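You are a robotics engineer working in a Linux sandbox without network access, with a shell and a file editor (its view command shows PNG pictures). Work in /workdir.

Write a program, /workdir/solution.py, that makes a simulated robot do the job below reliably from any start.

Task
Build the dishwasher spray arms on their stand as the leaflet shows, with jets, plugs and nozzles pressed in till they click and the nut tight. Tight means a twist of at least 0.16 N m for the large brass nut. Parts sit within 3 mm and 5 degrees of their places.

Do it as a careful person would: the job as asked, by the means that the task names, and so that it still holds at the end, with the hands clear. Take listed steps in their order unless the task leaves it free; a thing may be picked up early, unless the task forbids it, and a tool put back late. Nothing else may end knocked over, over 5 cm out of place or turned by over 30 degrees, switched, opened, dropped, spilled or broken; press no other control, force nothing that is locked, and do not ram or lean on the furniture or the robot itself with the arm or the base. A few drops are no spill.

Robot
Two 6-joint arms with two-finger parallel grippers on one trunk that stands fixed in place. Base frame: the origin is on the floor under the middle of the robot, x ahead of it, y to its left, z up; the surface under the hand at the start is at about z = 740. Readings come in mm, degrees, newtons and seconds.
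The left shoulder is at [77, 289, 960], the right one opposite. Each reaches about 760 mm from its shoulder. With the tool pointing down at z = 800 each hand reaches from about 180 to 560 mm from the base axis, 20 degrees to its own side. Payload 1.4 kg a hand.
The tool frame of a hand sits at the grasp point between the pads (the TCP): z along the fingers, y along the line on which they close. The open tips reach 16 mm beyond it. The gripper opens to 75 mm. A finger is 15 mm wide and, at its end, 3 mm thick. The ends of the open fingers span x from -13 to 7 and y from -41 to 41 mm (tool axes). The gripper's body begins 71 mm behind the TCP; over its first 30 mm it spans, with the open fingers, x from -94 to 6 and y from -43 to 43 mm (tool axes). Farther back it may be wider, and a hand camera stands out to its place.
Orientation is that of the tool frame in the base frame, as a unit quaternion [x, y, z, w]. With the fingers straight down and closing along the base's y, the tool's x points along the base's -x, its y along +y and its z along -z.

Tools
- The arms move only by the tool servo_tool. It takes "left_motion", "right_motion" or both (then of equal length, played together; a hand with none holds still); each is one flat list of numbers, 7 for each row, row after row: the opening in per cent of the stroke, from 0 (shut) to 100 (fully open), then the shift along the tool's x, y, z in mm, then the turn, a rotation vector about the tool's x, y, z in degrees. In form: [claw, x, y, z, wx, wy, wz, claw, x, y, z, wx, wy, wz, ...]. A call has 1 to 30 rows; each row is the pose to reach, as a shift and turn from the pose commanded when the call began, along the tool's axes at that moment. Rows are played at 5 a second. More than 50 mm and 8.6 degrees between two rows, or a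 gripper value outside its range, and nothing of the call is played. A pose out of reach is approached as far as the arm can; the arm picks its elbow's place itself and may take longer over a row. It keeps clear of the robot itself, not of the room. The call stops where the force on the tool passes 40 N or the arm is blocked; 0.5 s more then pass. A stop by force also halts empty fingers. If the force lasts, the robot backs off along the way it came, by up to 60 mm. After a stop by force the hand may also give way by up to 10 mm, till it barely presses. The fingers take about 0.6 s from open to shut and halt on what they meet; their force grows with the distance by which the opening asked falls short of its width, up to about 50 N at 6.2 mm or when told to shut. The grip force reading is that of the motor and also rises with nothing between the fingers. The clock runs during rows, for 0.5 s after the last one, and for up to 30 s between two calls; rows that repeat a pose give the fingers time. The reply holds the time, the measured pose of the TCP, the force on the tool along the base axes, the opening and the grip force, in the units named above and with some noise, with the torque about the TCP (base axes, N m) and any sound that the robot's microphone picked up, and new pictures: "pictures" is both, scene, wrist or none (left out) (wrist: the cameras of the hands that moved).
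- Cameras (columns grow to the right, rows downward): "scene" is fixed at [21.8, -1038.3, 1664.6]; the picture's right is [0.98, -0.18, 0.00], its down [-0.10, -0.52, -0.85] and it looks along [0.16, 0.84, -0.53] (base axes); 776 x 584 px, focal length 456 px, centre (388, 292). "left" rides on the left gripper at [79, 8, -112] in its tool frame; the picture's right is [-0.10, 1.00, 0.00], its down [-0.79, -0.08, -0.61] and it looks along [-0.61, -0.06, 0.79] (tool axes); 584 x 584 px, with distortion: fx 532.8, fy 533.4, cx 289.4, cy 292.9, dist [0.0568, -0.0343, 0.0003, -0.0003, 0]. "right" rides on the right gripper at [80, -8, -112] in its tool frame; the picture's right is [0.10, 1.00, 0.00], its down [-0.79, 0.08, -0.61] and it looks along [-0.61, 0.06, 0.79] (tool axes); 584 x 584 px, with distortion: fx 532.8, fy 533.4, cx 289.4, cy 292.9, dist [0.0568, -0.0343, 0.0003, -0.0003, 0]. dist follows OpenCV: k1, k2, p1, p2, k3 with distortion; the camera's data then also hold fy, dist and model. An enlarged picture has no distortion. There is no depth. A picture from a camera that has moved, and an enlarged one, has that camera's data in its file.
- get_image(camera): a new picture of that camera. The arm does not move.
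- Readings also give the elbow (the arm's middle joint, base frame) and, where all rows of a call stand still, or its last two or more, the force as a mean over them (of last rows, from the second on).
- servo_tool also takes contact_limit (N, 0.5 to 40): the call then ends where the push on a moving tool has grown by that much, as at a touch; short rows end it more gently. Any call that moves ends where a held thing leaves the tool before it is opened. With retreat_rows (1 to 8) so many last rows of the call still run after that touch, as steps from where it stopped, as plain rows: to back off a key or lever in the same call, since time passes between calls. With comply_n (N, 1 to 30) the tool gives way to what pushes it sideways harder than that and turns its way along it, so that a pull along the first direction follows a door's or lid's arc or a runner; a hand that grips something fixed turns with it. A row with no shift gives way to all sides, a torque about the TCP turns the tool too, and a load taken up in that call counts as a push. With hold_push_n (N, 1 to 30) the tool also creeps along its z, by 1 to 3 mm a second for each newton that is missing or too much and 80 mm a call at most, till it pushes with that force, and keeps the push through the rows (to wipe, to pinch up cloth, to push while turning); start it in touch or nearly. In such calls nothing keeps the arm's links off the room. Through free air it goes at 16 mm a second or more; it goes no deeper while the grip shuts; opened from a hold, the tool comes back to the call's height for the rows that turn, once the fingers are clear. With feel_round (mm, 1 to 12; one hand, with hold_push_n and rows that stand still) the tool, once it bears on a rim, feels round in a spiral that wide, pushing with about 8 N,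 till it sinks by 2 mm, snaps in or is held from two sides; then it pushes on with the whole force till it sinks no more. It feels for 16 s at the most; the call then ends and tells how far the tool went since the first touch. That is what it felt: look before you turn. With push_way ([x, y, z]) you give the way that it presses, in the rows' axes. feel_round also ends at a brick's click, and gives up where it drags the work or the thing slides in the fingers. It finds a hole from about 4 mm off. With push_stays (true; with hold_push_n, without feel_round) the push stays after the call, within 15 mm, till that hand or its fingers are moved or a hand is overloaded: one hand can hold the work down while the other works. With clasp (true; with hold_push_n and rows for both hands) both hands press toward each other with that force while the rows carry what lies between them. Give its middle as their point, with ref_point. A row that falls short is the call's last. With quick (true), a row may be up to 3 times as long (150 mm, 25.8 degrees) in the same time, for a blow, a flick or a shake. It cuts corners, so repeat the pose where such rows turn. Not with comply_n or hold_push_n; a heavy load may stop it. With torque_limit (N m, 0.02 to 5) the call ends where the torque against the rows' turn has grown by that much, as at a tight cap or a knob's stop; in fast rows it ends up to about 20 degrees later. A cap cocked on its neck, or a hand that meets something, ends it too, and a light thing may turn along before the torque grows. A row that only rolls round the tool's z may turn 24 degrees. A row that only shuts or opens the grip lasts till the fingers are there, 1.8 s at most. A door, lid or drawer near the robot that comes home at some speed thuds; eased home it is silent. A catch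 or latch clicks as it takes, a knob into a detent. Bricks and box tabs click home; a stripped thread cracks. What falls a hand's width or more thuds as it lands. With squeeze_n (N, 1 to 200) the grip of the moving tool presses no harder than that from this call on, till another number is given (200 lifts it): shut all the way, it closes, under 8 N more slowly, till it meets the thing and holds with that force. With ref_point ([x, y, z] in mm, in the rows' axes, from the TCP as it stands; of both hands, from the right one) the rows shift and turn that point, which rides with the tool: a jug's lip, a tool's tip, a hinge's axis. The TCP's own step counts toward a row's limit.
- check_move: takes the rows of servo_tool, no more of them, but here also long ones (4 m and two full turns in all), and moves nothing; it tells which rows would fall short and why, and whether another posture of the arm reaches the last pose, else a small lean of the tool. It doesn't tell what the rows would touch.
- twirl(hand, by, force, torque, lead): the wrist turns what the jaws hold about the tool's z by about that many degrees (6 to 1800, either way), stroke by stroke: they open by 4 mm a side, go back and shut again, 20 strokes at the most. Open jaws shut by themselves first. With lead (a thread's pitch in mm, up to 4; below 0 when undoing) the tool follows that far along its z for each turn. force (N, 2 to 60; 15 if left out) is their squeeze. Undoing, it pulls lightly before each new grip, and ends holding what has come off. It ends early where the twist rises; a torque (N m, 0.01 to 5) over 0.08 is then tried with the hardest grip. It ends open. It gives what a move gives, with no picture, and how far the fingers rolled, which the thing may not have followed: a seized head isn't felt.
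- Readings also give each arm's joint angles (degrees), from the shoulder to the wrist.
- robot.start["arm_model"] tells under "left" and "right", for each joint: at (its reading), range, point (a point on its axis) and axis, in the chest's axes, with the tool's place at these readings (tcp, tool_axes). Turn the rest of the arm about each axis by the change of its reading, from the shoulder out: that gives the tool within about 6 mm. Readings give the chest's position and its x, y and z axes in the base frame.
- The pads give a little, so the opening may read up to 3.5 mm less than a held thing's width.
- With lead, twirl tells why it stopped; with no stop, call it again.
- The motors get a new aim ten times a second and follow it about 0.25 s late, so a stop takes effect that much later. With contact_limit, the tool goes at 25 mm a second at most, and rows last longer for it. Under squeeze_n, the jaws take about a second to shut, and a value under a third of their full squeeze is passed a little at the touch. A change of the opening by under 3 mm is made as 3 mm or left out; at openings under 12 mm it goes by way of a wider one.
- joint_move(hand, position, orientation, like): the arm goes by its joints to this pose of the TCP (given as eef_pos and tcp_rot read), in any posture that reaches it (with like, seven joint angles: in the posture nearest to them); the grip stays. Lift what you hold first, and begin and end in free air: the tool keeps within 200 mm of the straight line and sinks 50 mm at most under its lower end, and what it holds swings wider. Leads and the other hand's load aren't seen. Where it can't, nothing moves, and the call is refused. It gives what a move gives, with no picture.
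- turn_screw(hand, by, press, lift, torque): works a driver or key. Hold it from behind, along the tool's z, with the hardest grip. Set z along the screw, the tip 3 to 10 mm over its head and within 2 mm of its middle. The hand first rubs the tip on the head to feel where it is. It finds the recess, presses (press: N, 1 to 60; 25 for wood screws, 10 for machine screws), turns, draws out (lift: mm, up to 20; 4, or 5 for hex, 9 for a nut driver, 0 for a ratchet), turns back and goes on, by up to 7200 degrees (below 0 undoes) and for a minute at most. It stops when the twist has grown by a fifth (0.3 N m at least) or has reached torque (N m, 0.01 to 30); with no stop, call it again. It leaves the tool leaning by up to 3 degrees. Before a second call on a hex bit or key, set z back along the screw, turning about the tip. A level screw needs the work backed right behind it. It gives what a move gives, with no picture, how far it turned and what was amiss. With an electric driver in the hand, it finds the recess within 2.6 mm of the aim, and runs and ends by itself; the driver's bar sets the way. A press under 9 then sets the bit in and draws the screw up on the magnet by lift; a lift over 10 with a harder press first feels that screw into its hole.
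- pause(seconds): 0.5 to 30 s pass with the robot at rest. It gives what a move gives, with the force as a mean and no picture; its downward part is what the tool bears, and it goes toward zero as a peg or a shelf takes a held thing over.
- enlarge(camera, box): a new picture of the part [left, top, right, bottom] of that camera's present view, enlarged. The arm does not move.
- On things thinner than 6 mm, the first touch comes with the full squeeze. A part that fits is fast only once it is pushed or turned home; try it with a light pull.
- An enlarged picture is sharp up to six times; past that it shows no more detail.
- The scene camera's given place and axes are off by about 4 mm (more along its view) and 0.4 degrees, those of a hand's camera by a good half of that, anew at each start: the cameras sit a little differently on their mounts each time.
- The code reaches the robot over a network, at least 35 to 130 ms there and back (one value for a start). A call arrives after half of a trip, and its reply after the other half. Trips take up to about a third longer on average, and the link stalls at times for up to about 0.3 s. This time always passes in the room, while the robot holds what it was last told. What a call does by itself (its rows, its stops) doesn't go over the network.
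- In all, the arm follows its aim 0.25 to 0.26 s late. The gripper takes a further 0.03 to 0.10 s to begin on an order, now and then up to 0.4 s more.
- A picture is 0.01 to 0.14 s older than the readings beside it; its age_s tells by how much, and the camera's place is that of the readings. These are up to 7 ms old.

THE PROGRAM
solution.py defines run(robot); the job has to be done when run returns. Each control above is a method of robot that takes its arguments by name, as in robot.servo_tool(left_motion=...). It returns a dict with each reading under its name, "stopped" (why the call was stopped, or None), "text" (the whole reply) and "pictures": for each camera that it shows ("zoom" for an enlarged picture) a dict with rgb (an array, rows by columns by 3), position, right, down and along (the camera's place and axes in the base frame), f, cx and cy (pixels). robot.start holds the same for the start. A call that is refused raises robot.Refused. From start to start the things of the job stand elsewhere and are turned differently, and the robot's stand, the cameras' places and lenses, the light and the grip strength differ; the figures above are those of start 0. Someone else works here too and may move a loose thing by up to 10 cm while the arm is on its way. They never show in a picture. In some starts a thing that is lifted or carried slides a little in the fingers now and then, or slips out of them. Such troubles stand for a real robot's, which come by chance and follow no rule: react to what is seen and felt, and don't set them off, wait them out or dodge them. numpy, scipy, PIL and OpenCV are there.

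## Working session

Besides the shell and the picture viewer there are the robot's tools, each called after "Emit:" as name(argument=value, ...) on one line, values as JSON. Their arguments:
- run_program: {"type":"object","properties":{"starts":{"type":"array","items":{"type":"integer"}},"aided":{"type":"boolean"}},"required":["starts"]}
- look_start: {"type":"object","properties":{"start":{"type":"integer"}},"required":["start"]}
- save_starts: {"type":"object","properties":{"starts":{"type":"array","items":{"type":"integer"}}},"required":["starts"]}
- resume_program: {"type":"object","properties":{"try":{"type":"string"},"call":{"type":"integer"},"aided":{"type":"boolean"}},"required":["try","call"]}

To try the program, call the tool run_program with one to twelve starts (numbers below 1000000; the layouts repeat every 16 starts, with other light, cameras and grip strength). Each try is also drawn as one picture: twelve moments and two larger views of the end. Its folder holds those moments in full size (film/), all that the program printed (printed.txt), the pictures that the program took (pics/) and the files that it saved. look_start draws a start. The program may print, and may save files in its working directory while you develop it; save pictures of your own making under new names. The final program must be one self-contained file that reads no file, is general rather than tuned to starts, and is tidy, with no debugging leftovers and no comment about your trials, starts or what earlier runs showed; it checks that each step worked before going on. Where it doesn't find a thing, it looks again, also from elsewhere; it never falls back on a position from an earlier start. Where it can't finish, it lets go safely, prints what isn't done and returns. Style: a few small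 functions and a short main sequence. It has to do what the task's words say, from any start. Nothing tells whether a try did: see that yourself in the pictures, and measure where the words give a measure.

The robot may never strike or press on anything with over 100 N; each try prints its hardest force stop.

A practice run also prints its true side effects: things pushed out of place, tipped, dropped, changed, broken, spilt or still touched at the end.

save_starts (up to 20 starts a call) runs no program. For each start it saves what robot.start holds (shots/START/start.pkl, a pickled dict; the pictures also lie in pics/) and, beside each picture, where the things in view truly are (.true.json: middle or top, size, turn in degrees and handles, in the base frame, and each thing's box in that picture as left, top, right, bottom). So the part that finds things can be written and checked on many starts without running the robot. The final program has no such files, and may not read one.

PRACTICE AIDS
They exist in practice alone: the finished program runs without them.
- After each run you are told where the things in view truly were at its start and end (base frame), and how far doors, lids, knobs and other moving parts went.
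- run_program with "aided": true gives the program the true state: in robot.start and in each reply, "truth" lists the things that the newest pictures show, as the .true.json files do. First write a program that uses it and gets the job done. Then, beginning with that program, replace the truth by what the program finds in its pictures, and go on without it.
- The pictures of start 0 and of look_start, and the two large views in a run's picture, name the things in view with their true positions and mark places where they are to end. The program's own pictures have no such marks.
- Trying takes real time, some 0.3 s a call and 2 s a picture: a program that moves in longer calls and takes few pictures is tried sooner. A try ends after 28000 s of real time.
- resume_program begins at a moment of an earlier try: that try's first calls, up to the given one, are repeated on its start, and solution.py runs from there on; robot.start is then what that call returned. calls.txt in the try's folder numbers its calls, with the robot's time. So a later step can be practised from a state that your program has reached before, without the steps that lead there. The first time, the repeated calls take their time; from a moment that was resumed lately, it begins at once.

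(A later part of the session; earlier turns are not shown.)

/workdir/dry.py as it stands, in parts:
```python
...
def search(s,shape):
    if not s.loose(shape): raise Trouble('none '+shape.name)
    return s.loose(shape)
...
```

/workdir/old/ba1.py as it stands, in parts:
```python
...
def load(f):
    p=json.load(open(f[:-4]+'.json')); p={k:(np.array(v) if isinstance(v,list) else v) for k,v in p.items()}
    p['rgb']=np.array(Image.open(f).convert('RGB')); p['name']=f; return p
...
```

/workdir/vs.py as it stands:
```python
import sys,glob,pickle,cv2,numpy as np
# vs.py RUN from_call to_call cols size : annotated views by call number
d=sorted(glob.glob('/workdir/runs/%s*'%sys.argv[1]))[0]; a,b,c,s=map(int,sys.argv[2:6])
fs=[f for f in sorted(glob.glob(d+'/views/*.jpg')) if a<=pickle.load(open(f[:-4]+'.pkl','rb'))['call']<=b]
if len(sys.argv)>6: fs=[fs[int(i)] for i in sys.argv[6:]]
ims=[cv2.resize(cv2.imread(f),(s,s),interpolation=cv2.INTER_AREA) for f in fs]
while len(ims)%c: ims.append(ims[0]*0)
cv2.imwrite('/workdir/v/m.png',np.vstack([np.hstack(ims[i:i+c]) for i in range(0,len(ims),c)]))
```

```bash
cd /workdir && python - <<'E'
import pickle,numpy as np
L=pickle.load(open('/workdir/runs/044_start91/log.pkl','rb'))
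for i,(n,k,o) in enumerate(L[:300]):
    if i>130 and n in('get_image','enlarge'):
        print(i+1,[(t['name'][:9],[int(x) for x in t['centre']],int(t['yaw'])) for t in o.get('truth',[]) if 'jet' in t['name'] or 'plug' in t['name']])
E
cat q31.py; cat rp.py | head -60
```

```text
136 [('blue wash', [440, 370, 748], -79), ('blue wash', [504, 243, 756], -158), ('blue wash', [504, 195, 756], -158), ('blue wash', [439, 283, 756], -160), ('red end p', [500, 306, 758], 96), ('red end p', [555, 161, 750], -133)]
139 [('blue wash', [440, 370, 748], -79), ('blue wash', [504, 243, 756], -158), ('blue wash', [504, 195, 756], -158), ('blue wash', [439, 283, 756], -160), ('red end p', [500, 306, 758], 96), ('red end p', [555, 161, 750], -133)]
154 [('blue wash', [438, 370, 785], -80), ('blue wash', [504, 243, 756], -158), ('blue wash', [504, 195, 756], -158), ('blue wash', [439, 283, 756], -160), ('red end p', [500, 306, 758], 96), ('red end p', [555, 161, 750], -133)]
157 [('blue wash', [488, 43, 833], 61), ('blue wash', [504, 243, 756], -158), ('blue wash', [504, 195, 756], -158), ('blue wash', [439, 283, 756], -160), ('red end p', [500, 306, 758], 96), ('red end p', [555, 161, 750], -133)]
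160 [('blue wash', [490, 34, 824], 60), ('blue wash', [504, 243, 756], -158), ('blue wash', [504, 195, 756], -158), ('blue wash', [439, 283, 756], -160), ('red end p', [500, 306, 758], 96), ('red end p', [555, 161, 750], -133)]
164 [('blue wash', [488, 35, 822], 61), ('blue wash', [504, 243, 756], -158), ('blue wash', [504, 195, 756], -158), ('blue wash', [439, 283, 756], -160), ('red end p', [500, 306, 758], 96), ('red end p', [555, 161, 750], -133)]
167 [('blue wash', [489, 34, 822], 60), ('blue wash', [504, 243, 756], -158), ('blue wash', [504, 195, 756], -158), ('blue wash', [439, 283, 756], -160), ('red end p', [500, 306, 758], 96), ('red end p', [555, 161, 750], -133)]
171 [('blue wash', [490, 36, 812], 60), ('blue wash', [504, 243, 756], -158), ('blue wash', [504, 195, 756], -158), ('blue wash', [439, 283, 756], -160), ('red end p', [500, 306, 758], 96), ('red end p', [555, 161, 750], -133)]
179 [('blue wash', [488, 35, 810], 58), ('blue wash', [504, 243, 756], -158), ('blue wash', [504, 195, 756], -158), ('blue wash', [439, 283, 756], -160), ('red end p', [500, 306, 758], 96), ('red end p', [555, 161, 750], -133)]
191 [('blue wash', [488, 35, 810], 58), ('blue wash', [502, 243, 785], -2), ('blue wash', [582, 200, 748], -177), ('blue wash', [437, 282, 756], 5), ('red end p', [507, 306, 751], 94), ('red end p', [555, 161, 750], -133)]
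196 [('blue wash', [488, 35, 810], 58), ('blue wash', [504, 247, 748], 3), ('blue wash', [582, 200, 748], -177), ('blue wash', [437, 282, 756], 5), ('red end p', [507, 306, 751], 94), ('red end p', [555, 161, 750], -133)]
198 [('blue wash', [488, 35, 810], 58), ('blue wash', [504, 247, 748], 3), ('blue wash', [582, 200, 748], -177), ('blue wash', [437, 282, 756], 5), ('red end p', [507, 306, 751], 94), ('red end p', [555, 161, 750], -133)]
201 [('blue wash', [488, 35, 810], 58), ('blue wash', [504, 247, 748], 3), ('blue wash', [582, 200, 748], -177), ('blue wash', [437, 282, 756], 5), ('red end p', [507, 306, 751], 94), ('red end p', [555, 161, 750], -133)]
204 [('blue wash', [488, 35, 810], 58), ('blue wash', [504, 247, 748], 3), ('blue wash', [582, 200, 748], -177), ('blue wash', [437, 282, 756], 5), ('red end p', [507, 306, 751], 94), ('red end p', [555, 161, 750], -133)]
221 [('blue wash', [488, 35, 810], 58), ('blue wash', [768, 221, 748], -2), ('blue wash', [582, 200, 748], -177), ('blue wash', [529, 68, 748], -63), ('red end p', [538, 290, 751], 90), ('red end p', [555, 161, 750], -133)]
224 [('blue wash', [488, 35, 810], 58), ('blue wash', [768, 221, 748], -2), ('blue wash', [582, 200, 748], -177), ('blue wash', [529, 68, 748], -63), ('red end p', [538, 290, 751], 90), ('red end p', [555, 161, 750], -133)]
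227 [('blue wash', [488, 35, 810], 58), ('blue wash', [768, 221, 748], -2), ('blue wash', [582, 200, 748], -177), ('blue wash', [529, 68, 748], -63), ('red end p', [538, 290, 751], 90), ('red end p', [555, 161, 750], -133)]
230 [('blue wash', [488, 35, 810], 58), ('blue wash', [768, 221, 748], -2), ('blue wash', [582, 200, 748], -177), ('blue wash', [529, 68, 748], -63), ('red end p', [538, 290, 751], 90), ('red end p', [555, 161, 750], -133)]
233 [('blue wash', [488, 35, 810], 58), ('blue wash', [768, 221, 748], -2), ('blue wash', [582, 200, 748], -177), ('blue wash', [529, 68, 748], -63), ('red end p', [538, 290, 751], 90), ('red end p', [555, 161, 750], -133)]
236 [('blue wash', [488, 35, 810], 58), ('blue wash', [768, 221, 748], -2), ('blue wash', [582, 200, 748], -177), ('blue wash', [529, 68, 748], -63), ('blue wash', [259, 265, 748], 41), ('red end p', [538, 290, 751], 90), ('red end p', [555, 161, 750], -133)]
247 [('blue wash', [488, 35, 810], 58), ('blue wash', [768, 221, 748], -2), ('blue wash', [582, 200, 748], -177), ('blue wash', [529, 68, 748], -63), ('blue wash', [259, 266, 788], 40), ('red end p', [538, 290, 751], 90), ('red end p', [555, 161, 750], -133)]
252 [('blue wash', [488, 35, 810], 58), ('blue wash', [768, 221, 748], -2), ('blue wash', [582, 200, 748], -177), ('blue wash', [529, 68, 748], -63), ('blue wash', [312, -26, 756], -9), ('red end p', [538, 290, 751], 90), ('red end p', [555, 161, 750], -133)]
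254 [('blue wash', [488, 35, 810], 58), ('blue wash', [768, 221, 748], -2), ('blue wash', [582, 200, 748], -177), ('blue wash', [529, 68, 748], -63), ('blue wash', [312, -26, 756], -9), ('red end p', [538, 290, 751], 90), ('red end p', [555, 161, 750], -133)]
264 [('blue wash', [488, 35, 810], 58), ('blue wash', [768, 221, 748], -2), ('blue wash', [582, 200, 748], -177), ('blue wash', [529, 68, 748], -63), ('blue wash', [311, -25, 794], -9), ('red end p', [538, 290, 751], 90), ('red end p', [555, 161, 750], -133)]
266 [('blue wash', [488, 35, 810], 58), ('blue wash', [768, 221, 748], -2), ('blue wash', [582, 200, 748], -177), ('blue wash', [529, 68, 748], -63), ('blue wash', [488, 8, 837], -83), ('red end p', [538, 290, 751], 90), ('red end p', [555, 161, 750], -133)]
269 [('blue wash', [488, 35, 810], 58), ('blue wash', [768, 221, 748], -2), ('blue wash', [582, 200, 748], -177), ('blue wash', [529, 68, 748], -63), ('blue wash', [485, 3, 825], -83), ('red end p', [538, 290, 751], 90), ('red end p', [555, 161, 750], -133)]
271 [('blue wash', [488, 35, 810], 58), ('blue wash', [768, 221, 748], -2), ('blue wash', [582, 200, 748], -177), ('blue wash', [529, 68, 748], -63), ('blue wash', [485, 3, 823], -83), ('red end p', [538, 290, 751], 90), ('red end p', [555, 161, 750], -133)]
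275 [('blue wash', [490, 35, 804], 57), ('blue wash', [768, 221, 748], -2), ('blue wash', [582, 200, 748], -177), ('blue wash', [529, 68, 748], -63), ('blue wash', [485, 4, 814], -84), ('red end p', [538, 290, 751], 90), ('red end p', [555, 161, 750], -133)]
284 [('blue wash', [488, 35, 810], 58), ('blue wash', [768, 221, 748], -2), ('blue wash', [582, 200, 748], -177), ('blue wash', [529, 68, 748], -63), ('blue wash', [484, 3, 809], -82), ('red end p', [538, 290, 751], 90), ('red end p', [555, 161, 750], -133)]
285 [('blue wash', [488, 35, 810], 58), ('blue wash', [768, 221, 748], -2), ('blue wash', [582, 200, 748], -177), ('blue wash', [529, 68, 748], -63), ('blue wash', [484, 3, 809], -82), ('red end p', [538, 290, 751], 90), ('red end p', [555, 161, 750], -133)]
287 [('blue wash', [488, 35, 810], 58), ('blue wash', [768, 221, 748], -2), ('blue wash', [582, 200, 748], -177), ('blue wash', [529, 68, 748], -63), ('blue wash', [484, 3, 809], -82), ('red end p', [538, 290, 751], 90), ('red end p', [555, 161, 750], -133)]
288 [('blue wash', [488, 35, 810], 58), ('blue wash', [768, 221, 748], -2), ('blue wash', [582, 200, 748], -177), ('blue wash', [529, 68, 748], -63), ('blue wash', [484, 3, 809], -82), ('red end p', [538, 290, 751], 90), ('red end p', [555, 161, 750], -133)]
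290 [('blue wash', [488, 35, 810], 58), ('blue wash', [768, 221, 748], -2), ('blue wash', [582, 200, 748], -177), ('blue wash', [529, 68, 748], -63), ('blue wash', [484, 3, 809], -82), ('red end p', [538, 290, 751], 90), ('red end p', [555, 161, 750], -133)]
291 [('blue wash', [488, 35, 810], 58), ('blue wash', [768, 221, 748], -2), ('blue wash', [582, 200, 748], -177), ('blue wash', [529, 68, 748], -63), ('blue wash', [484, 3, 809], -82), ('red end p', [538, 290, 751], 90), ('red end p', [555, 161, 750], -133)]
292 [('blue wash', [488, 35, 810], 58), ('blue wash', [768, 221, 748], -2), ('blue wash', [582, 200, 748], -177), ('blue wash', [529, 68, 748], -63), ('blue wash', [484, 3, 809], -82), ('red end p', [538, 290, 751], 90), ('red end p', [555, 161, 750], -133)]
296 [('blue wash', [488, 35, 810], 58), ('blue wash', [582, 200, 748], -177), ('blue wash', [484, 3, 809], -82), ('red end p', [555, 161, 750], -133), ('wash jet ', [411, 211, 750], -91)]
300 [('blue wash', [488, 35, 810], 58), ('blue wash', [582, 200, 748], -177), ('blue wash', [484, 3, 809], -82), ('red end p', [555, 161, 750], -133)]
import glob,re,sys
rows=[]
for f in sorted(glob.glob('runs/%s*/notes.txt'%sys.argv[1])):
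    L=open(f).read().split('\n'); step=''
    for i,l in enumerate(L):
        m=re.search(r'===== \d+ (\w+)',l)
        if m: step=m.group(1)
        if ' setting ' in l: hand=l.split()[3][0]
        if 'landing' in l: land=l.split()[-2:]
        if ' descended ' in l:
            v=lambda s:[[float(x) for x in g.split()] for g in re.findall(r'\[([-\d. e+]+)\]',s[s.index(']')+1:])]
            j=i+1
            while j<len(L) and ' miss ' not in L[j]: j+=1
            if j>=len(L): continue
            k=j
            while k<len(L) and ' measure ' not in L[k] and '=====' not in L[k]: k+=1
            seg=''.join(L[j:k]); d=v(l)[0]; m=v(L[j])
            rows.append((step[0],round(d[2]),'%s %s c%s land %s d %5.1f %5.1f %5.1f miss %5.1f %5.1f %5.1f tilt %5.1f %5.1f sc %s n%d %s'%(f[14:16],hand,l[1:].split()[0],land[0],*d,*m[0],*m[1],L[j].split()[-1],seg.count(' miss '),'SNAP' if 'snap' in seg else '')))
for r in sorted(rows): print(r[0],r[2])
exec(open('/workdir/dl.py').read())
import json
TROUBLES=99
class Done(BaseException): pass
class FakeRobot:
    class Refused(Exception): pass
    def __init__(s,d):
        s.L=pickle.load(open(d+'/log.pkl','rb')); fs=sorted(glob.glob(d+'/pics/*.png'),key=lambda f:int(os.path.basename(f).split('_')[0]))[3:]
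        s.pic=dict(zip([i for i,x in enumerate(s.L) if x[0] in('get_image','enlarge')],fs)); s.stop=len(s.L)
    def call(s,n,k):
        if s.i>=s.stop: raise Done
        m,k0,o=s.L[s.i]
        if m!=n: print('DIVERGED at',s.i+1,m,n); raise Done
        o=dict(o,text='')
        if s.i in s.pic:
            f=s.pic[s.i]; p=json.load(open(f[:-4]+'.json')); p['rgb']=cv2.imread(f)[...,::-1].copy(); o['pictures']={f[:-4].split('_')[-1]:p}
        s.i+=1; LOG.append((n,k,o)); return o
    def servo_tool(s,**k): return s.call('servo_tool',k)
    def get_image(s,**k): return s.call('get_image',k)
    def joint_move(s,**k): return s.call('joint_move',k)
    def enlarge(s,**k): return s.call('enlarge',k)
def note(*a): print('[%d]'%R.i,*[np.round(x,2) if isinstance(x,(float,np.floating)) else x for x in a])
def show(*a,**k): pass
def keep(v,*a): return v
def replay(run,step,stop=None,cp=None):
    global R,B
    d=glob.glob('/workdir/runs/%s*'%run)[0]; R=FakeRobot(d)
    f=[f for f in sorted(glob.glob(d+'/cp_*.pkl')) if int(f[-6:-4])<=step][-1]
    B,_=restore(R,f); R.i=_state['base']; R.stop=stop or R.stop
    try: persist(B,*STEPS[step][1:])
    except Done: pass
    return B
```

```bash
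cd /workdir && for s in 83 90 84 86; do echo "== $s"; awk '/===== 21/,/===== 22/' runs/044_start$s/notes.txt | cut -c1-190 | grep -v "TEXT\|colours" | head -24; done; echo; awk '/===== 22/,0' runs/044_start80/notes.txt | cut -c1-130 | grep -v "TEXT" | sed -n 18,75p
```

```text
== 83
[1076 3261s] ===== 21 the nut cpu 345
[1076 3262s] direct brass nut [ 506.5  -190.37  755.54] 1.22 left
[1078 3267s] refit brass nut [ 508.23 -191.78  755.91] [ 1.73 -1.42  0.36] [ 0.15  0.55 -0.83] 0.7
[1083 3272s] placed left 0.49 [-0.93 -0.25 -0.3 ]
[1084 3274s] gripped left 0.49 30.7 [-0.86 -0.34 -0.21]
[1086 3278s] load brass nut [ 1.02 -0.2  11.35] [-0.73 -0.2  -0.23] [ 0.02 -0.54 -0.23] 0.65 1 30.7
[1086 3279s] setting left 0.0
[1086 3279s] held 49.97 [-0.98 -0.2  -0.15]
[1088 3285s] load brass nut [ 0.41 -0.34 12.26] [-0.6  -0.13  0.91] [-0.04 -0.07  0.07] 0.62 1 30.7
[1088 3285s] spindle [591.03 117.08 739.9 ] [-3.16  0.97 -0.05] 0.62 load [ -9.57 -27.15 150.76] [ 1.14 -0.56]
[1091 3291s] load brass nut [ 0.42 -0.36 12.25] [ 0.   -0.02 -0.01] [ 0.01  0.1  -0.05] 0.65 1 30.7
[1091 3291s] spindle [591.61 118.56 739.99] [-2.58  2.45  0.03] 0.62 load [ -8.75 -10.56 149.75] [2.41 0.56]
[1097 3305s] load brass nut [ 0.35 -0.37 12.37] [-0.07 -0.01  0.13] [ 0.05 -0.04 -0.08] 0.63 1 30.7
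[1097 3305s] spindle [593.15 121.31 740.01] [-1.04  5.21  0.06] 0.66 load [ -9.13 -10.72 149.82] [ 1.3  -2.14]
[1104 3325s] load brass nut [ 0.4  -0.36 12.29] [ 0.05  0.01 -0.08] [-0.06 -0.    0.01] 0.63 1 30.7
[1104 3325s] nut down [-10.54 -10.92 147.35]
[1106 3330s] CHECKPOINT 22 call 1106
[1106 3330s] ===== 22 tightening the nut cpu 348
== 90
[965 2786s] ===== 21 the nut cpu 250
[965 2787s] direct brass nut [ 621.26 -120.78  747.7 ] 0.81 right
[967 2792s] refit brass nut [ 622.48 -122.03  745.64] [ 1.22 -1.25 -2.06] [-0.18 -0.28 -2.37] 0.72
[971 2795s] placed right 0.56 [ 0.41 -0.24  0.3 ]
[972 2796s] gripped right 0.56 29.0 [ 0.26 -0.24  0.17]
[974 2800s] load brass nut [ 2.11  0.15 11.5 ] [-0.24  0.15 -0.04] [-0.39 -0.25  0.24] 0.71 1 29.0
[974 2801s] setting right 0.06
[974 2801s] held 40.61 [0.11 0.15 0.  ]
[976 2808s] load brass nut [ 2.07  0.08 11.61] [-0.04 -0.07  0.11] [ 0.08  0.17 -0.16] 0.7 1 29.0
[976 2808s] spindle [531.34  52.47 740.43] [-3.64 -2.12  0.15] 0.81 load [-20.4   20.14 151.45] [0.99 1.26]
[979 2813s] load brass nut [ 2.08  0.11 11.58] [ 0.01  0.02 -0.03] [-0.01 -0.03  0.03] 0.69 1 29.0
[979 2813s] spindle [532.72  51.39 741.1 ] [-2.25 -3.2   0.83] 0.85 load [-13.13   3.45 150.13] [2.46 0.67]
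[985 2825s] load brass nut [ 2.08  0.12 11.59] [0.   0.01 0.  ] [0.02 0.04 0.12] 0.71 1 29.0
[985 2825s] spindle [534.87  48.93 741.4 ] [-0.1  -5.66  1.12] 0.84 load [-13.21   3.82 149.01] [0.31 3.25]
[992 2842s] load brass nut [ 2.06  0.17 11.62] [-0.02  0.05  0.03] [-0.02  0.    0.04] 0.7 1 29.0
[992 2842s] nut down [-15.24   3.12 146.63]
[994 2846s] CHECKPOINT 22 call 994
[994 2846s] ===== 22 tightening the nut cpu 254
== 84
[719 2248s] ===== 21 the nut cpu 200
[719 2249s] direct brass nut [ 341.67 -446.29  747.65] 0.37 right
[721 2257s] refit brass nut [ 341.05 -446.    749.04] [-0.62  0.29  1.4 ] [-0.09  0.16 -0.77] 0.67
[727 2263s] placed right 0.43 [-1.4  -0.01 -0.26]
[728 2264s] gripped right 0.43 29.1 [-0.74 -0.1  -0.19]
[730 2268s] load brass nut [ 2.37  0.07 11.86] [-0.06  0.07 -0.04] [ 0.75 -0.05 -0.62] 0.68 1 29.1
[730 2270s] setting right 0.02
[730 2270s] held 35.21 [-0.06  0.07 -0.25]
[732 2280s] load brass nut [ 2.08  0.06 12.31] [-0.29 -0.01  0.45] [ 0.08 -0.3   0.1 ] 0.73 1 29.1
[732 2280s] spindle [525.48 -26.41 739.85] [-3.06 -0.55 -0.17] 0.72 load [ 15.32 -25.05 155.38] [0.69 0.49]
[735 2288s] load brass nut [ 2.02  0.06 12.37] [-0.06 -0.01  0.05] [ 0.19 -0.06  0.11] 0.65 1 29.1
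[735 2288s] spindle [525.3  -27.38 740.04] [-3.24 -1.52  0.01] 0.84 load [ -0.86  -2.26 152.45] [1.01 0.43]
[739 2294s] load brass nut [ 2.03  0.11 12.35] [ 0.01  0.05 -0.01] [-0.12  0.03  0.07] 0.72 1 29.1
[739 2294s] spindle [526.07 -27.27 740.58] [-2.47 -1.4   0.56] 0.71 load [  1.01  -0.11 154.24] [ 0.55 -0.44]
[741 2299s] load brass nut [ 2.05  0.1  12.39] [ 0.01 -0.01  0.04] [-0.11 -0.76 -0.04] 0.67 1 29.1
[741 2299s] nut down [ -0.04   0.23 142.79]
[743 2305s] CHECKPOINT 22 call 743
[743 2305s] ===== 22 tightening the nut cpu 203
== 86
[759 2477s] ===== 21 the nut cpu 299
[763 2491s] identify brass nut [420.18 -67.84 755.82] [ 0.02 -0.    1.  ] 0.71
[763 2492s] anchor brass nut [420.23 -65.25 755.43] -0.39 [0.03 2.31 0.  ] 0.91
[763 2494s] direct brass nut [420.23 -65.25 755.43] 0.32 left
[766 2507s] refit brass nut [420.44 -66.88 757.39] [ 0.21 -1.63  1.96] [0.13 0.17 2.11] 0.83
[777 2517s] placed left 1.25 [ 0.45 -0.69  0.77]
[778 2518s] gripped left 1.25 30.8 [ 0.33 -0.82  0.77]
[780 2523s] load brass nut [ 2.99  0.1  12.59] [-0.64  0.1   0.28] [-0.22 -0.13  0.12] 0.9 1 30.8
[780 2524s] setting left 0.0
[780 2524s] held 35.87 [0.55 0.1  0.48]
[782 2533s] load brass nut [ 2.86  0.06 12.76] [-0.13 -0.04  0.17] [-0.02 -0.09 -0.1 ] 0.89 1 30.8
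[782 2533s] spindle [457.55 158.26 740.26] [-1.35 -0.75  0.24] 0.68 load [ -1.31  32.03 156.48] [ 0.79 -0.37]
[785 2540s] load brass nut [ 2.91  0.08 12.66] [ 0.05  0.02 -0.09] [-0.08 -0.04  0.05] 0.81 1 30.8
[785 2540s] spindle [457.04 159.47 740.76] [-1.86  0.47  0.75] 0.73 load [ -2.61   1.74 154.28] [ 0.99 -0.24]
[788 2545s] load brass nut [ 2.85  0.08 12.76] [-0.06  0.    0.09] [-0.07  0.02 -0.15] 0.8 1 30.8
[788 2545s] spindle [458.86 158.88 740.12] [-0.03 -0.12  0.11] 0.62 load [  0.23  -0.07 155.73] [0.02 0.51]
[795 2557s] load brass nut [ 2.92  0.09 12.66] [ 0.08  0.   -0.1 ] [ 0.19 -0.26 -0.04] 0.83 1 30.8
[795 2557s] nut down [ -1.6    0.58 144.64]
[797 2561s] CHECKPOINT 22 call 797
[797 2561s] ===== 22 tightening the nut cpu 307

[986 3642s] stroke 10 3.81 29.1 [-0.14, 0.19, 0.11] snap
[990 3671s] stroke 11 3.31 29.1 [-0.13, 0.22, 0.1] snap
[993 3681s] nut [535.21 -78.39 877.26] 2.85 0.78 0.77 []
[995 3706s] stroke 12 2.85 29.1 [-0.1, 0.2, 0.1] snap
[999 3733s] stroke 13 2.35 29.1 [-0.13, 0.2, 0.15] snap
[1003 3763s] stroke 14 1.84 29.1 [-0.09, 0.24, 0.15] snap
[1006 3774s] nut [535.43 -78.29 875.77] 1.46 0.8 0.79 []
[1008 3805s] stroke 15 1.46 29.1 [-0.08, 0.17, 0.1] snap
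[1012 3821s] STOP stopped in row 4 (right hand): the torque grew by the amount asked; the commanded pose is now the measured one
[1012 3821s] stroke 16 0.96 29.3 [0.02, 0.09, -0.08] snap
[1016 3829s] STOP stopped in row 5 (right hand): the torque grew by the amount asked; the commanded pose is now the measured one
[1016 3829s] stroke 17 0.46 29.0 [-0.05, -0.04, -0.09] snap
[1018 3832s] nut [534.99 -80.21 875.9 ] 1.12 0.8 0.81 []
[1020 3834s] nut [534.4  -79.74 873.84] 0.85 0.78 0.82 []
[1024 3850s] stroke 18 0.85 0.0 [0.06, 0.01, 0.05] snap
[1028 3865s] STOP stopped in row 5 (right hand): the torque grew by the amount asked; the commanded pose is now the measured one
[1028 3865s] stroke 19 0.35 29.3 [0.1, 0.14, -0.13] snap
[1032 3873s] STOP stopped in row 4 (right hand): the torque grew by the amount asked; the commanded pose is now the measured one
[1032 3873s] stroke 20 -0.16 29.4 [0.05, 0.09, -0.02] snap
[1034 3876s] nut [534.78 -80.15 874.4 ] 1.02 0.81 0.81 []
[1036 3879s] nut [535.05 -78.85 874.3 ] 1.06 0.73 0.79 []
[1039 3893s] stroke 21 1.06 0.0 [0.07, 0.05, 0.06] snap
[1043 3908s] STOP stopped in row 5 (right hand): the torque grew by the amount asked; the commanded pose is now the measured one
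[1043 3908s] stroke 22 0.56 29.3 [0.04, 0.05, -0.11] snap
[1047 3916s] STOP stopped in row 5 (right hand): the torque grew by the amount asked; the commanded pose is now the measured one
[1047 3916s] stroke 23 0.06 29.0 [-0.01, -0.03, -0.04] snap
[1049 3919s] nut [534.51 -79.87 875.71] 1.13 0.8 0.79 []
[1051 3921s] nut [536.44 -80.14 875.46] 1.05 0.75 0.8 []
[1055 3938s] stroke 24 1.05 0.6 [0.07, -0.02, 0.1] snap
[1059 3956s] STOP stopped in row 5 (right hand): the torque grew by the amount asked; the commanded pose is now the measured one
[1059 3956s] stroke 25 0.55 29.5 [-0.05, 0.05, -0.07] snap
[1063 3964s] STOP stopped in row 5 (right hand): the torque grew by the amount asked; the commanded pose is now the measured one
[1063 3964s] stroke 26 0.05 29.5 [-0.01, -0.06, 0.14] snap
[1065 3967s] nut [534.21 -79.82 874.94] 1.31 0.74 0.77 []
[1067 3970s] nut [535.82 -78.25 876.  ] 1.01 0.75 0.78 []
[1070 3981s] stroke 27 1.01 0.0 [0.04, 0.01, 0.11] snap
[1074 3992s] STOP stopped in row 5 (right hand): the torque grew by the amount asked; the commanded pose is now the measured one
[1074 3992s] stroke 28 0.51 29.3 [0.05, 0.08, -0.1] snap
[1078 4009s] stroke 29 0.0 0.0 [0.09, 0.04, 0.11] snap
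[1081 4018s] nut [535.19 -78.28 875.66] 0.88 0.79 0.78 []
[1084 4027s] STOP stopped in row 5 (right hand): the held thing left the tool; the commanded pose is now the measured one
[1084 4027s] stroke 30 0.88 0.0 [0.01, 0.01, -0.02] snap
[1088 4039s] STOP stopped in row 4 (right hand): the torque grew by the amount asked; the commanded pose is now the measured one
[1088 4039s] stroke 31 0.37 29.3 [0.07, 0.07, -0.1] snap
[1090 4042s] nut [534.85 -80.35 874.79] 1.15 0.79 0.75 []
[1093 4049s] STOP stopped in row 4 (right hand): the torque grew by the amount asked; the commanded pose is now the measured one
[1093 4049s] stroke 32 -0.13 29.1 [-0.01, -0.08, 0.12] snap
[1095 4051s] nut [534.1  -79.36 874.72] 1.19 0.78 0.74 []
[1097 4054s] nut [534.66 -78.56 874.8 ] 0.92 0.81 0.78 []
[1100 4060s] STOP stopped in row 4 (right hand): the torque grew by the amount asked; the commanded pose is now the measured one
[1100 4060s] stroke 33 0.92 29.0 [0.04, -0.08, 0.13] snap
[1102 4063s] nut [534.08 -79.23 874.36] 1.02 0.8 0.73 []
[1105 4070s] STOP stopped in row 4 (right hand): the torque grew by the amount asked; the commanded pose is now the measured one
[1105 4070s] stroke 34 0.42 24.2 [0.02, 0.0, -0.03] snap
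[1107 4073s] nut [533.81 -79.05 874.21] 1.24 0.78 0.65 []
[1108 4074s] TROUBLE the nut does not get tight 
[1113 4079s] find stand 0.45 [0.6  0.42 0.4 ]
[1113 4081s] angle green rinse arm 115.26 [ 0.05  1.05 -0.57] 0.68
```

```bash
cd /workdir && python - <<'E'
import pickle,numpy as np
np.set_printoptions(precision=1,suppress=True,linewidth=200)
L=pickle.load(open('/workdir/runs/044_start80/log.pkl','rb'))
for i in list(range(1003,1044)):
    n,k,o=L[i]
    m=np.array(k.get('right_motion',[])).reshape(-1,7)
    print(i+1,n[:5],len(m),m[-1] if len(m) else '',o.get('right_eef_pos'),o.get('right_opening'),o.get('right_wrist_force'),o.get('right_joint angles'),(o.get('stopped') or '')[:40])
E
```

```text
1004 servo 3 [61.3 -4.7  2.5 -5.3 -1.7  0.8 -0.6] [528.0, -62.6, 897.8] 46.1 [3.7, 2.8, 0.9] [33.6, 53.2, 0.0, 47.9, 67.8, 125.5, 80.4] 
1005 servo 30 [  61.3   -9.2   -8.2   15.4  -83.3    1.5 -118.2] [534.1, -78.6, 897.4] 46.1 [-10.5, -1.1, -2.5] [18.7, 49.6, 0.0, 54.7, 61.4, 56.3, -74.2] 
1006 enlar 0  None None None None 
1007 servo 6 [ 0.  -5.2 -2.3 -6.1  1.3  0.7 -0.2] [533.6, -78.2, 898.5] 30.5 [-7.8, -1.6, -0.3] [18.8, 49.6, 0.0, 54.4, 61.8, 56.3, -74.6] 
1008 servo 30 [  0.   -9.1   7.9  16.   83.8   0.8 119. ] [527.3, -62.2, 897.2] 29.1 [-5.8, -6.0, 0.9] [33.6, 53.7, 0.0, 47.2, 68.4, 125.3, 79.9] 
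1009 servo 3 [61.3 -5.6  2.4 -5.7 -1.4  0.9 -0.7] [528.0, -62.2, 898.3] 46.1 [-0.6, 0.3, -0.4] [33.6, 53.7, 0.0, 47.0, 68.5, 125.4, 80.4] 
1010 servo 30 [  61.3   -8.4   -8.1   15.9  -83.3    1.1 -118.3] [533.5, -79.1, 897.3] 46.1 [-10.2, -2.3, -2.4] [18.7, 49.4, 0.0, 55.0, 61.2, 56.3, -74.0] 
1011 servo 6 [ 0.  -5.1 -1.5 -6.8  1.6  0.7  0.1] [534.4, -78.3, 898.7] 30.4 [5.8, 2.6, 2.1] [18.8, 49.6, 0.0, 54.5, 61.5, 56.3, -74.2] 
1012 servo 30 [  0.   -9.1   7.5  16.7  83.5   0.8 118.7] [531.3, -74.8, 899.4] 29.3 [-8.3, -1.6, -3.6] [19.5, 43.4, 0.0, 66.1, 49.4, 58.1, -64.1] stopped in row 4 (right hand): the torqu
1013 servo 3 [61.3  0.   0.   0.   0.   0.   0. ] [531.3, -74.5, 899.8] 46.2 [-5.9, -1.6, -0.8] [19.6, 43.4, 0.0, 65.9, 49.6, 58.0, -64.5] 
1014 servo 3 [61.3 10.3 -0.3  6.5 -7.1 -0.2 -5.6] [533.2, -77.0, 895.4] 46.2 [-9.6, -0.7, -2.1] [18.9, 51.0, 0.0, 52.6, 63.4, 56.0, -75.7] 
1015 servo 6 [ 0.  -6.  -1.3 -4.5  0.4  0.7 -1. ] [534.2, -75.7, 902.6] 29.7 [0.7, 1.0, 1.4] [19.0, 51.1, 0.0, 50.7, 64.9, 56.0, -76.4] 
1016 servo 30 [  0.   -8.4   6.8  14.4  84.5   0.4 119.9] [531.4, -76.8, 905.0] 29.0 [-8.2, -1.2, -3.9] [19.4, 42.7, 0.0, 66.1, 49.5, 58.4, -62.3] stopped in row 5 (right hand): the torqu
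1017 servo 3 [61.3  0.   0.   0.   0.   0.   0. ] [532.0, -77.0, 906.8] 45.9 [-7.3, -2.1, -2.3] [19.4, 42.9, 0.0, 65.4, 50.4, 58.4, -63.7] 
1018 enlar 0  None None None None 
1019 servo 3 [61.3 11.5  0.9 13.1 -7.9 -0.2 -7.3] [532.1, -74.7, 893.1] 45.9 [-11.4, -1.5, -1.8] [19.1, 51.3, 0.0, 52.6, 63.5, 55.6, -76.6] 
1020 enlar 0  None None None None 
1021 servo 1 [61.3 -0.8 -0.5 -8.   0.5  2.5  1.1] [533.0, -74.9, 905.1] 45.9 [-11.2, -1.3, -2.3] [19.0, 51.4, 0.0, 49.6, 66.3, 55.6, -76.8] 
1022 servo 6 [  0.  -11.9  -1.7  -4.6  -0.4  -2.1  -3.1] [534.3, -73.5, 911.3] 0.0 [-1.4, -0.4, 1.0] [19.2, 52.0, 0.0, 47.1, 68.2, 55.6, -78.5] 
1023 servo 30 [  0.    0.5   8.7  20.9  85.4   0.9 120.6] [532.8, -58.9, 906.5] 0.0 [-6.3, -5.7, 0.8] [33.6, 50.2, 0.0, 52.1, 62.4, 125.3, 77.2] 
1024 servo 1 [0. 0. 0. 0. 0. 0. 0.] [532.5, -59.1, 906.4] 0.0 [-7.0, -7.4, -0.5] [33.6, 50.3, 0.0, 52.0, 62.9, 125.4, 78.6] 
1025 servo 3 [ 61.3 -12.4  10.9 -13.8  -4.7   0.2   0.4] [537.4, -56.7, 910.6] 45.8 [7.7, 6.0, 5.5] [33.6, 49.9, 0.0, 52.0, 61.4, 125.5, 77.3] 
1026 servo 30 [  61.3   -1.6  -17.9   23.   -82.3    5.4 -117.7] [532.2, -77.8, 893.9] 45.9 [-10.0, -2.0, -1.7] [18.8, 50.5, 0.0, 53.7, 62.9, 55.6, -76.6] 
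1027 servo 6 [ 0.  -6.5 -1.3 -4.1  0.2  0.4 -1.7] [533.3, -75.8, 896.4] 30.2 [-11.6, -1.8, 0.1] [18.9, 51.4, 0.0, 51.4, 64.7, 55.5, -78.1] 
1028 servo 30 [  0.   -7.9   6.7  14.1  85.1   0.9 120.3] [531.7, -74.8, 898.4] 29.3 [-7.9, -1.2, -1.3] [19.4, 43.9, 0.0, 65.6, 49.9, 57.5, -65.0] stopped in row 5 (right hand): the torqu
1029 servo 3 [61.3  0.   0.   0.   0.   0.   0. ] [532.1, -75.2, 899.0] 46.2 [-7.3, -1.9, -1.9] [19.4, 43.9, 0.0, 65.3, 50.3, 57.5, -66.1] 
1030 servo 3 [61.3 12.2  1.   5.9 -6.6  0.2 -5.1] [533.1, -79.7, 891.4] 46.2 [-8.9, -2.0, -1.4] [18.5, 50.9, 0.0, 53.5, 63.1, 55.5, -76.8] 
1031 servo 6 [ 0.  -3.8 -1.8 -3.5  0.1  0.3 -1.5] [534.0, -78.9, 896.6] 30.2 [-11.2, -1.0, 0.6] [18.6, 51.4, 0.0, 51.4, 64.8, 55.5, -77.9] 
1032 servo 30 [  0.  -10.8   7.1  13.5  85.2   0.6 120.2] [531.4, -77.1, 898.4] 29.4 [-7.2, -1.1, -0.6] [19.3, 43.1, 0.0, 66.9, 48.9, 57.9, -64.5] stopped in row 4 (right hand): the torqu
1033 servo 3 [61.3  0.   0.   0.   0.   0.   0. ] [532.0, -77.2, 903.8] 46.3 [-6.4, -1.3, -1.3] [19.3, 43.1, 0.0, 65.6, 50.4, 57.9, -65.6] 
1034 enlar 0  None None None None 
1035 servo 3 [61.3  9.5  1.4  8.  -7.3 -0.  -5.5] [531.3, -78.3, 892.9] 46.3 [-10.0, -1.1, -0.4] [18.8, 50.7, 0.0, 53.6, 63.2, 55.6, -76.4] 
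1036 enlar 0  None None None None 
1037 servo 1 [ 61.3  -5.9 -12.4 -10.5   2.8   1.3  -0.2] [538.9, -75.7, 904.0] 46.3 [-9.7, -2.3, -2.3] [18.8, 51.1, 0.0, 50.7, 64.0, 55.7, -76.5] 
1038 servo 6 [ 0.  -6.9  3.1 -1.6 -1.3 -1.2 -2.1] [538.8, -74.9, 912.7] 0.0 [1.1, 0.2, 1.0] [18.9, 51.3, 0.0, 48.3, 66.3, 55.6, -77.6] 
1039 servo 30 [  0.   -2.7  14.   20.5  84.8   2.7 120.3] [532.1, -58.9, 906.3] 0.0 [-6.6, -5.8, 1.1] [33.7, 51.3, 0.0, 50.1, 64.6, 125.5, 79.0] 
1040 servo 3 [ 61.3 -12.1   9.6 -13.5  -4.1   0.2   0.2] [541.7, -54.6, 911.0] 45.9 [3.0, 1.3, 1.6] [33.7, 50.8, 0.0, 50.6, 61.4, 126.0, 78.2] 
1041 servo 30 [  61.3   -2.1  -16.5   23.2  -82.5    4.7 -117.8] [531.9, -78.0, 893.9] 46.1 [-10.3, -2.7, -1.8] [18.8, 50.9, 0.0, 53.0, 63.5, 55.7, -76.1] 
1042 servo 6 [ 0.  -5.7 -0.2 -4.3  0.   0.5 -1.1] [534.2, -76.9, 899.7] 30.1 [-2.4, -0.1, 0.7] [18.8, 51.3, 0.0, 51.0, 65.0, 55.7, -77.3] 
1043 servo 30 [  0.   -8.9   5.7  14.4  84.9   0.2 120. ] [531.5, -74.3, 901.6] 29.3 [-6.8, -1.3, -3.9] [19.5, 43.3, 0.0, 66.0, 49.4, 57.7, -63.6] stopped in row 5 (right hand): the torqu
1044 servo 3 [61.3  0.   0.   0.   0.   0.   0. ] [531.6, -74.8, 904.0] 46.2 [-7.9, -0.9, -1.4] [19.4, 43.3, 0.0, 65.2, 50.4, 57.6, -64.8] 
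```

```bash
cd /workdir && python - <<'E'
import glob,re
for f in sorted(glob.glob('runs/04[0-4]*/notes.txt')):
    L=open(f).read().split('\n'); out=[]; stop=None; on=False
    for l in L:
        if '===== 22' in l: on=True
        if '===== 23' in l: on=False
        if not on: continue
        if ' STOP ' in l: stop=re.search(r'row (\d+)',l).group(1)+('T' if 'torque' in l else 'L' if 'left the tool' in l else '?')
        m=re.search(r'\] stroke (\d+) ([-\d.]+) ([\d.]+)',l)
        if m:
            if float(m.group(2))<2.2: out.append('%.1f/%d%s'%(float(m.group(2)),float(m.group(3)),'!'+stop if stop else ''))
            stop=None
        m=re.search(r'\] nut \[.*?\] ([-\d.]+)',l)
        if m and float(m.group(1))<2.2: out.append('(%s)'%m.group(1))
        m=re.search(r'stroke (left|right) ([\d.]+) (\d+)',l)
        if m: out.append(m.group(0)[7:])
    if out: print(f[5:16],' '.join(out)[:330])
E
```

```text
042_start68 right 35.0 115 (1.9) 1.9/29 1.5/31 1.1/29 (0.75) 0.8/31 0.4/30!18T (-0.01)
042_start70 left 35.0 150 2.1/29 1.6/29 (1.21) 1.2/29 0.7/29 0.2/29 (-0.22) -0.2/29!17T (-0.07)
042_start72 left 45.0 95 (2.02) 2.0/29 1.7/29 1.4/29
042_start74 left 35.0 125 1.9/31 (1.23) 1.2/30 0.8/29 0.4/31 (-0.33) -0.3/29!9T (0.22)
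042_start76 right 35.0 150 2.0/29 (1.58) 1.6/29 1.1/29 0.6/29 (0.19) 0.2/29!14T (-0.06)
042_start78 left 35.0 150 2.1/28 1.6/28 (1.09) 1.1/29 0.6/28
044_start80 right 35.0 150 1.8/29 (1.46) 1.5/29 1.0/29!4T 0.5/29!5T (1.12) (0.85) 0.8/0 0.3/29!5T -0.2/29!4T (1.02) (1.06) 1.1/0 0.6/29!5T 0.1/29!5T (1.13) (1.05) 1.1/0 0.6/29!5T 0.1/29!5T (1.31) (1.01) 1.0/0 0.5/29!5T 0.0/0 (0.88) 0.9/0!5L 0.4/29!4T (1.15) -0.1/29!4T (1.19) (0.92) 0.9/29!4T (1.02) 0.4/24!4T (1.24) right 35.0 150 (0.84) (0.
044_start81 left 40.0 85 2.0/29 1.7/30 (1.59) 1.6/30 1.3/30 1.0/29 (0.89) 0.9/30 0.6/31 0.3/30 (-0.11) -0.1/29 -0.4/30!17T -0.7/29!7T (-0.59)
044_start82 left 40.0 85 2.2/30 2.0/30 1.7/29 (1.16) 1.2/30 0.9/31 0.6/30 (0.12) 0.1/28 -0.2/30!17T -0.4/29!7T (-0.24)
044_start83 left 40.0 115 left 40.0 115 left 35.0 105 left 40.0 115 left 35.0 105 left 40.0 115 left 40.0 115 left 35.0 105
044_start84 right 40.0 125 2.0/29 (1.72) 1.7/31 1.3/29 0.9/31 (0.43) 0.4/29!22T 0.0/29!6T (0.12)
044_start85 right 35.0 135 2.1/29 (1.65) 1.6/29 1.2/29 0.7/29 (0.25) 0.2/29!23T -0.2/29!6T (0.21)
044_start86 left 35.0 150 2.0/29 1.5/29 (1.14) 1.1/29 0.6/29 0.1/29 (-0.41) -0.4/29!13T -0.9/29!4T (-0.26)
044_start87 right 35.0 150 2.0/29 (1.61) 1.6/29 1.1/29 0.6/29 (0.05) 0.1/29!15T -0.5/29!7T (-0.04)
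044_start88 left 40.0 85 2.0/30 1.7/31 (1.38) 1.4/31 1.1/29 0.8/30 (0.58) 0.6/31 0.3/30 0.0/29!11T (0.04) 0.0/28!3T (-0.3)
044_start89 right 35.0 125 1.9/30 (1.47) 1.5/29 1.1/30 0.6/31 (0.29) 0.3/10!22L -0.1/29!3T (0.12)
044_start90 left 35.0 125 left 35.0 125 left 35.0 125 left 35.0 125 left 35.0 125 left 35.0 125 left 35.0 125 left 35.0 125
```

```bash
cd /workdir && python - <<'E'
import glob,re
for f in sorted(glob.glob('runs/044*/notes.txt')):
    L=open(f).read().split('\n'); out=[]; on=False
    for l in L:
        if '===== 22' in l: on=True
        if '===== 23' in l: on=False
        if not on: continue
        m=re.search(r'\] nut \[.*?\] ([-\d.]+) ([\d.]+) ([\d.]+)',l)
        if m: out.append(m.group(1))
        m=re.search(r'stroke (left|right) ([\d.]+) (\d+)',l)
        if m: out.append(m.group(0)[7:])
    if out: print(f[5:16],' '.join(out)[:130])
E
python vs.py 044_start80 940 1021 6 300; cp v/m.png v/m1.png; grep -n "CHECKPOINT 22\|CHECKPOINT 23" runs/044_start87/notes.txt
```

```text
044_start80 right 35.0 150 8.53 8.69 7.29 5.8 4.31 2.85 1.46 1.12 0.85 1.02 1.06 1.13 1.05 1.31 1.01 0.88 1.15 1.19 0.92 1.02 1.24 right 35.0 
044_start81 left 40.0 85 8.78 8.67 7.92 7.03 6.24 5.48 4.6 3.73 2.28 1.59 0.89 -0.11 -0.59
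044_start82 left 40.0 85 8.75 8.75 7.96 7.13 6.1 5.4 4.18 3.99 2.74 2.29 1.16 0.12 -0.24
044_start83 left 40.0 115 11.23 left 40.0 115 10.2 left 35.0 105 8.96 left 40.0 115 10.54 left 35.0 105 6.12 left 40.0 115 11.58 left 40.0 115
044_start84 right 40.0 125 8.58 8.68 7.47 6.43 5.19 4.04 2.81 1.72 0.43 0.12
044_start85 right 35.0 135 8.83 8.78 7.39 5.94 4.46 3.02 1.65 0.25 0.21
044_start86 left 35.0 150 8.35 8.4 6.88 5.38 3.92 2.5 1.14 -0.41 -0.26
044_start87 right 35.0 150 8.75 8.73 7.24 5.78 4.37 3.01 1.61 0.05 -0.04
044_start88 left 40.0 85 8.69 8.94 8.05 7.31 6.49 5.73 4.77 3.55 2.98 2.28 1.38 0.58 0.04 -0.3
044_start89 right 35.0 125 8.8 8.71 7.48 6.22 5.1 3.87 2.73 1.47 0.29 0.12
044_start90 left 35.0 125 8.84 left 35.0 125 7.79 left 35.0 125 6.28 left 35.0 125 7.95 left 35.0 125 8.88 left 35.0 125 7.88 left 35.0 125 8.
586:[846 2584s] CHECKPOINT 22 call 846
622:[939 3134s] CHECKPOINT 23 call 939
```

View /workdir/v/m1.png

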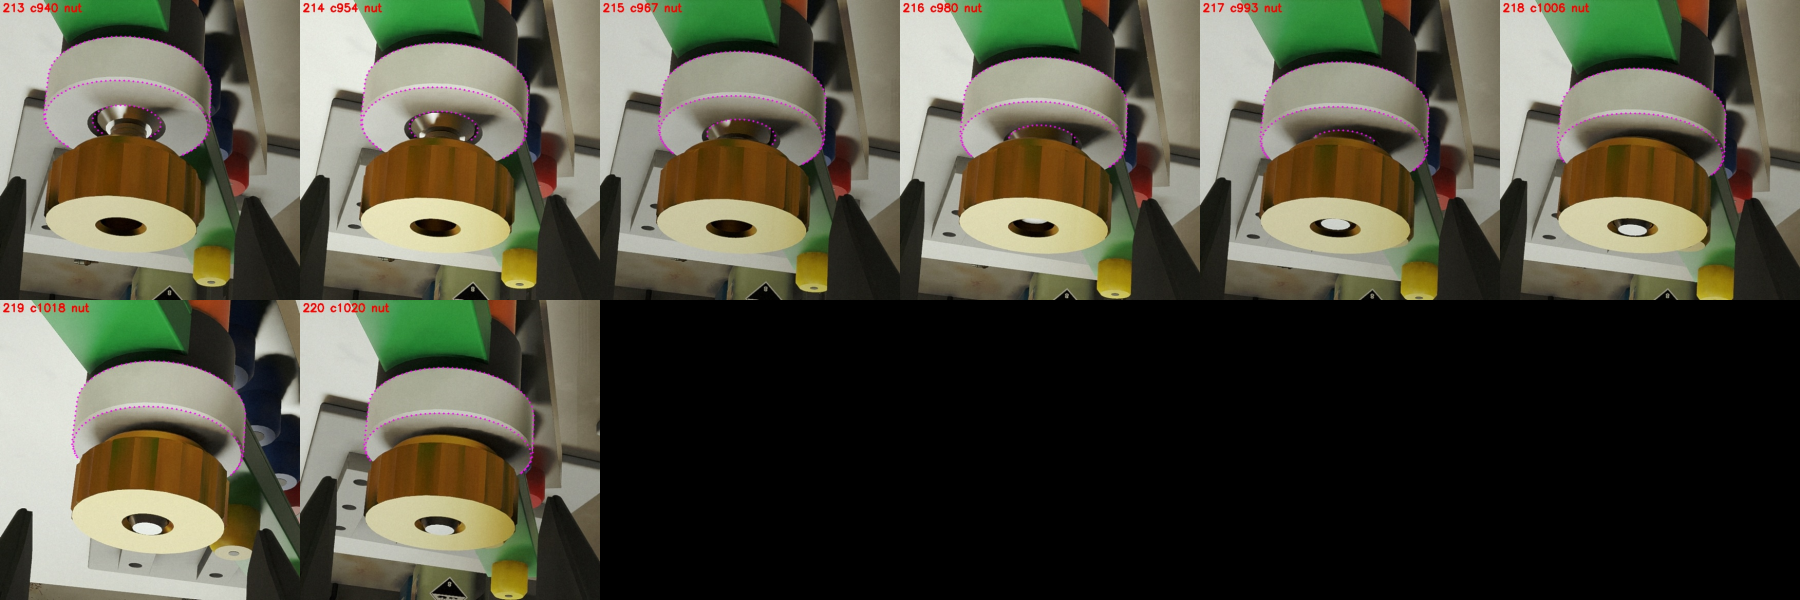

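```bash
cd /workdir && python - <<'E'
import glob,pickle,cv2,numpy as np
ims=[]
for s,idx in ((80,None),(87,-1),(85,-1),(89,-1),(86,-1),(81,-1)):
    d='runs/044_start%d'%s
    fs=[f for f in sorted(glob.glob(d+'/views/*.pkl')) if (lambda t: isinstance(t,list) and len(t)==2 and t[0][0]=='brass nut' and t[1][0]=='white ring')(pickle.load(open(f,'rb'))['tag'])]
    for f in ([fs[8],fs[-1]] if idx is None else [fs[idx]]):
        im=cv2.imread(f[:-4]+'.png'); im=cv2.resize(im,(470,470)); cv2.putText(im,'%d %s'%(s,f[-7:-4]),(5,25),0,0.8,(0,0,255),2); ims.append(im)
ims.append(ims[0]*0)
cv2.imwrite('v/m.png',np.vstack([np.hstack(ims[:4]),np.hstack(ims[4:8])]))
for s in (80,87,85,89,86,81):
    L=pickle.load(open('runs/044_start%d/log.pkl'%s,'rb'))
    z=[(i,t['centre'][2]) for i,(n,k,o) in enumerate(L) for t in o.get('truth',[]) if 'nut' in t['name'] and t['centre'][2]>860]
    print(s,z[-3:])
E
ls runs/044_start80; tail -3 runs/044_start80/calls.txt
```

```text
80 []
87 []
85 []
89 []
86 []
81 []
calls.txt
cp_01.pkl
cp_02.pkl
cp_03.pkl
cp_04.pkl
cp_05.pkl
cp_06.pkl
cp_07.pkl
cp_08.pkl
cp_09.pkl
cp_10.pkl
cp_11.pkl
cp_12.pkl
cp_13.pkl
cp_14.pkl
cp_15.pkl
cp_16.pkl
cp_17.pkl
cp_18.pkl
cp_19.pkl
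cp_20.pkl
cp_21.pkl
cp_22.pkl
film
film.png
log.pkl
notes.txt
pics
printed.txt
solution.py
views
1141 2376.7 s servo_tool
1142 2378.5 s servo_tool
1143 2385.2 s servo_tool
```

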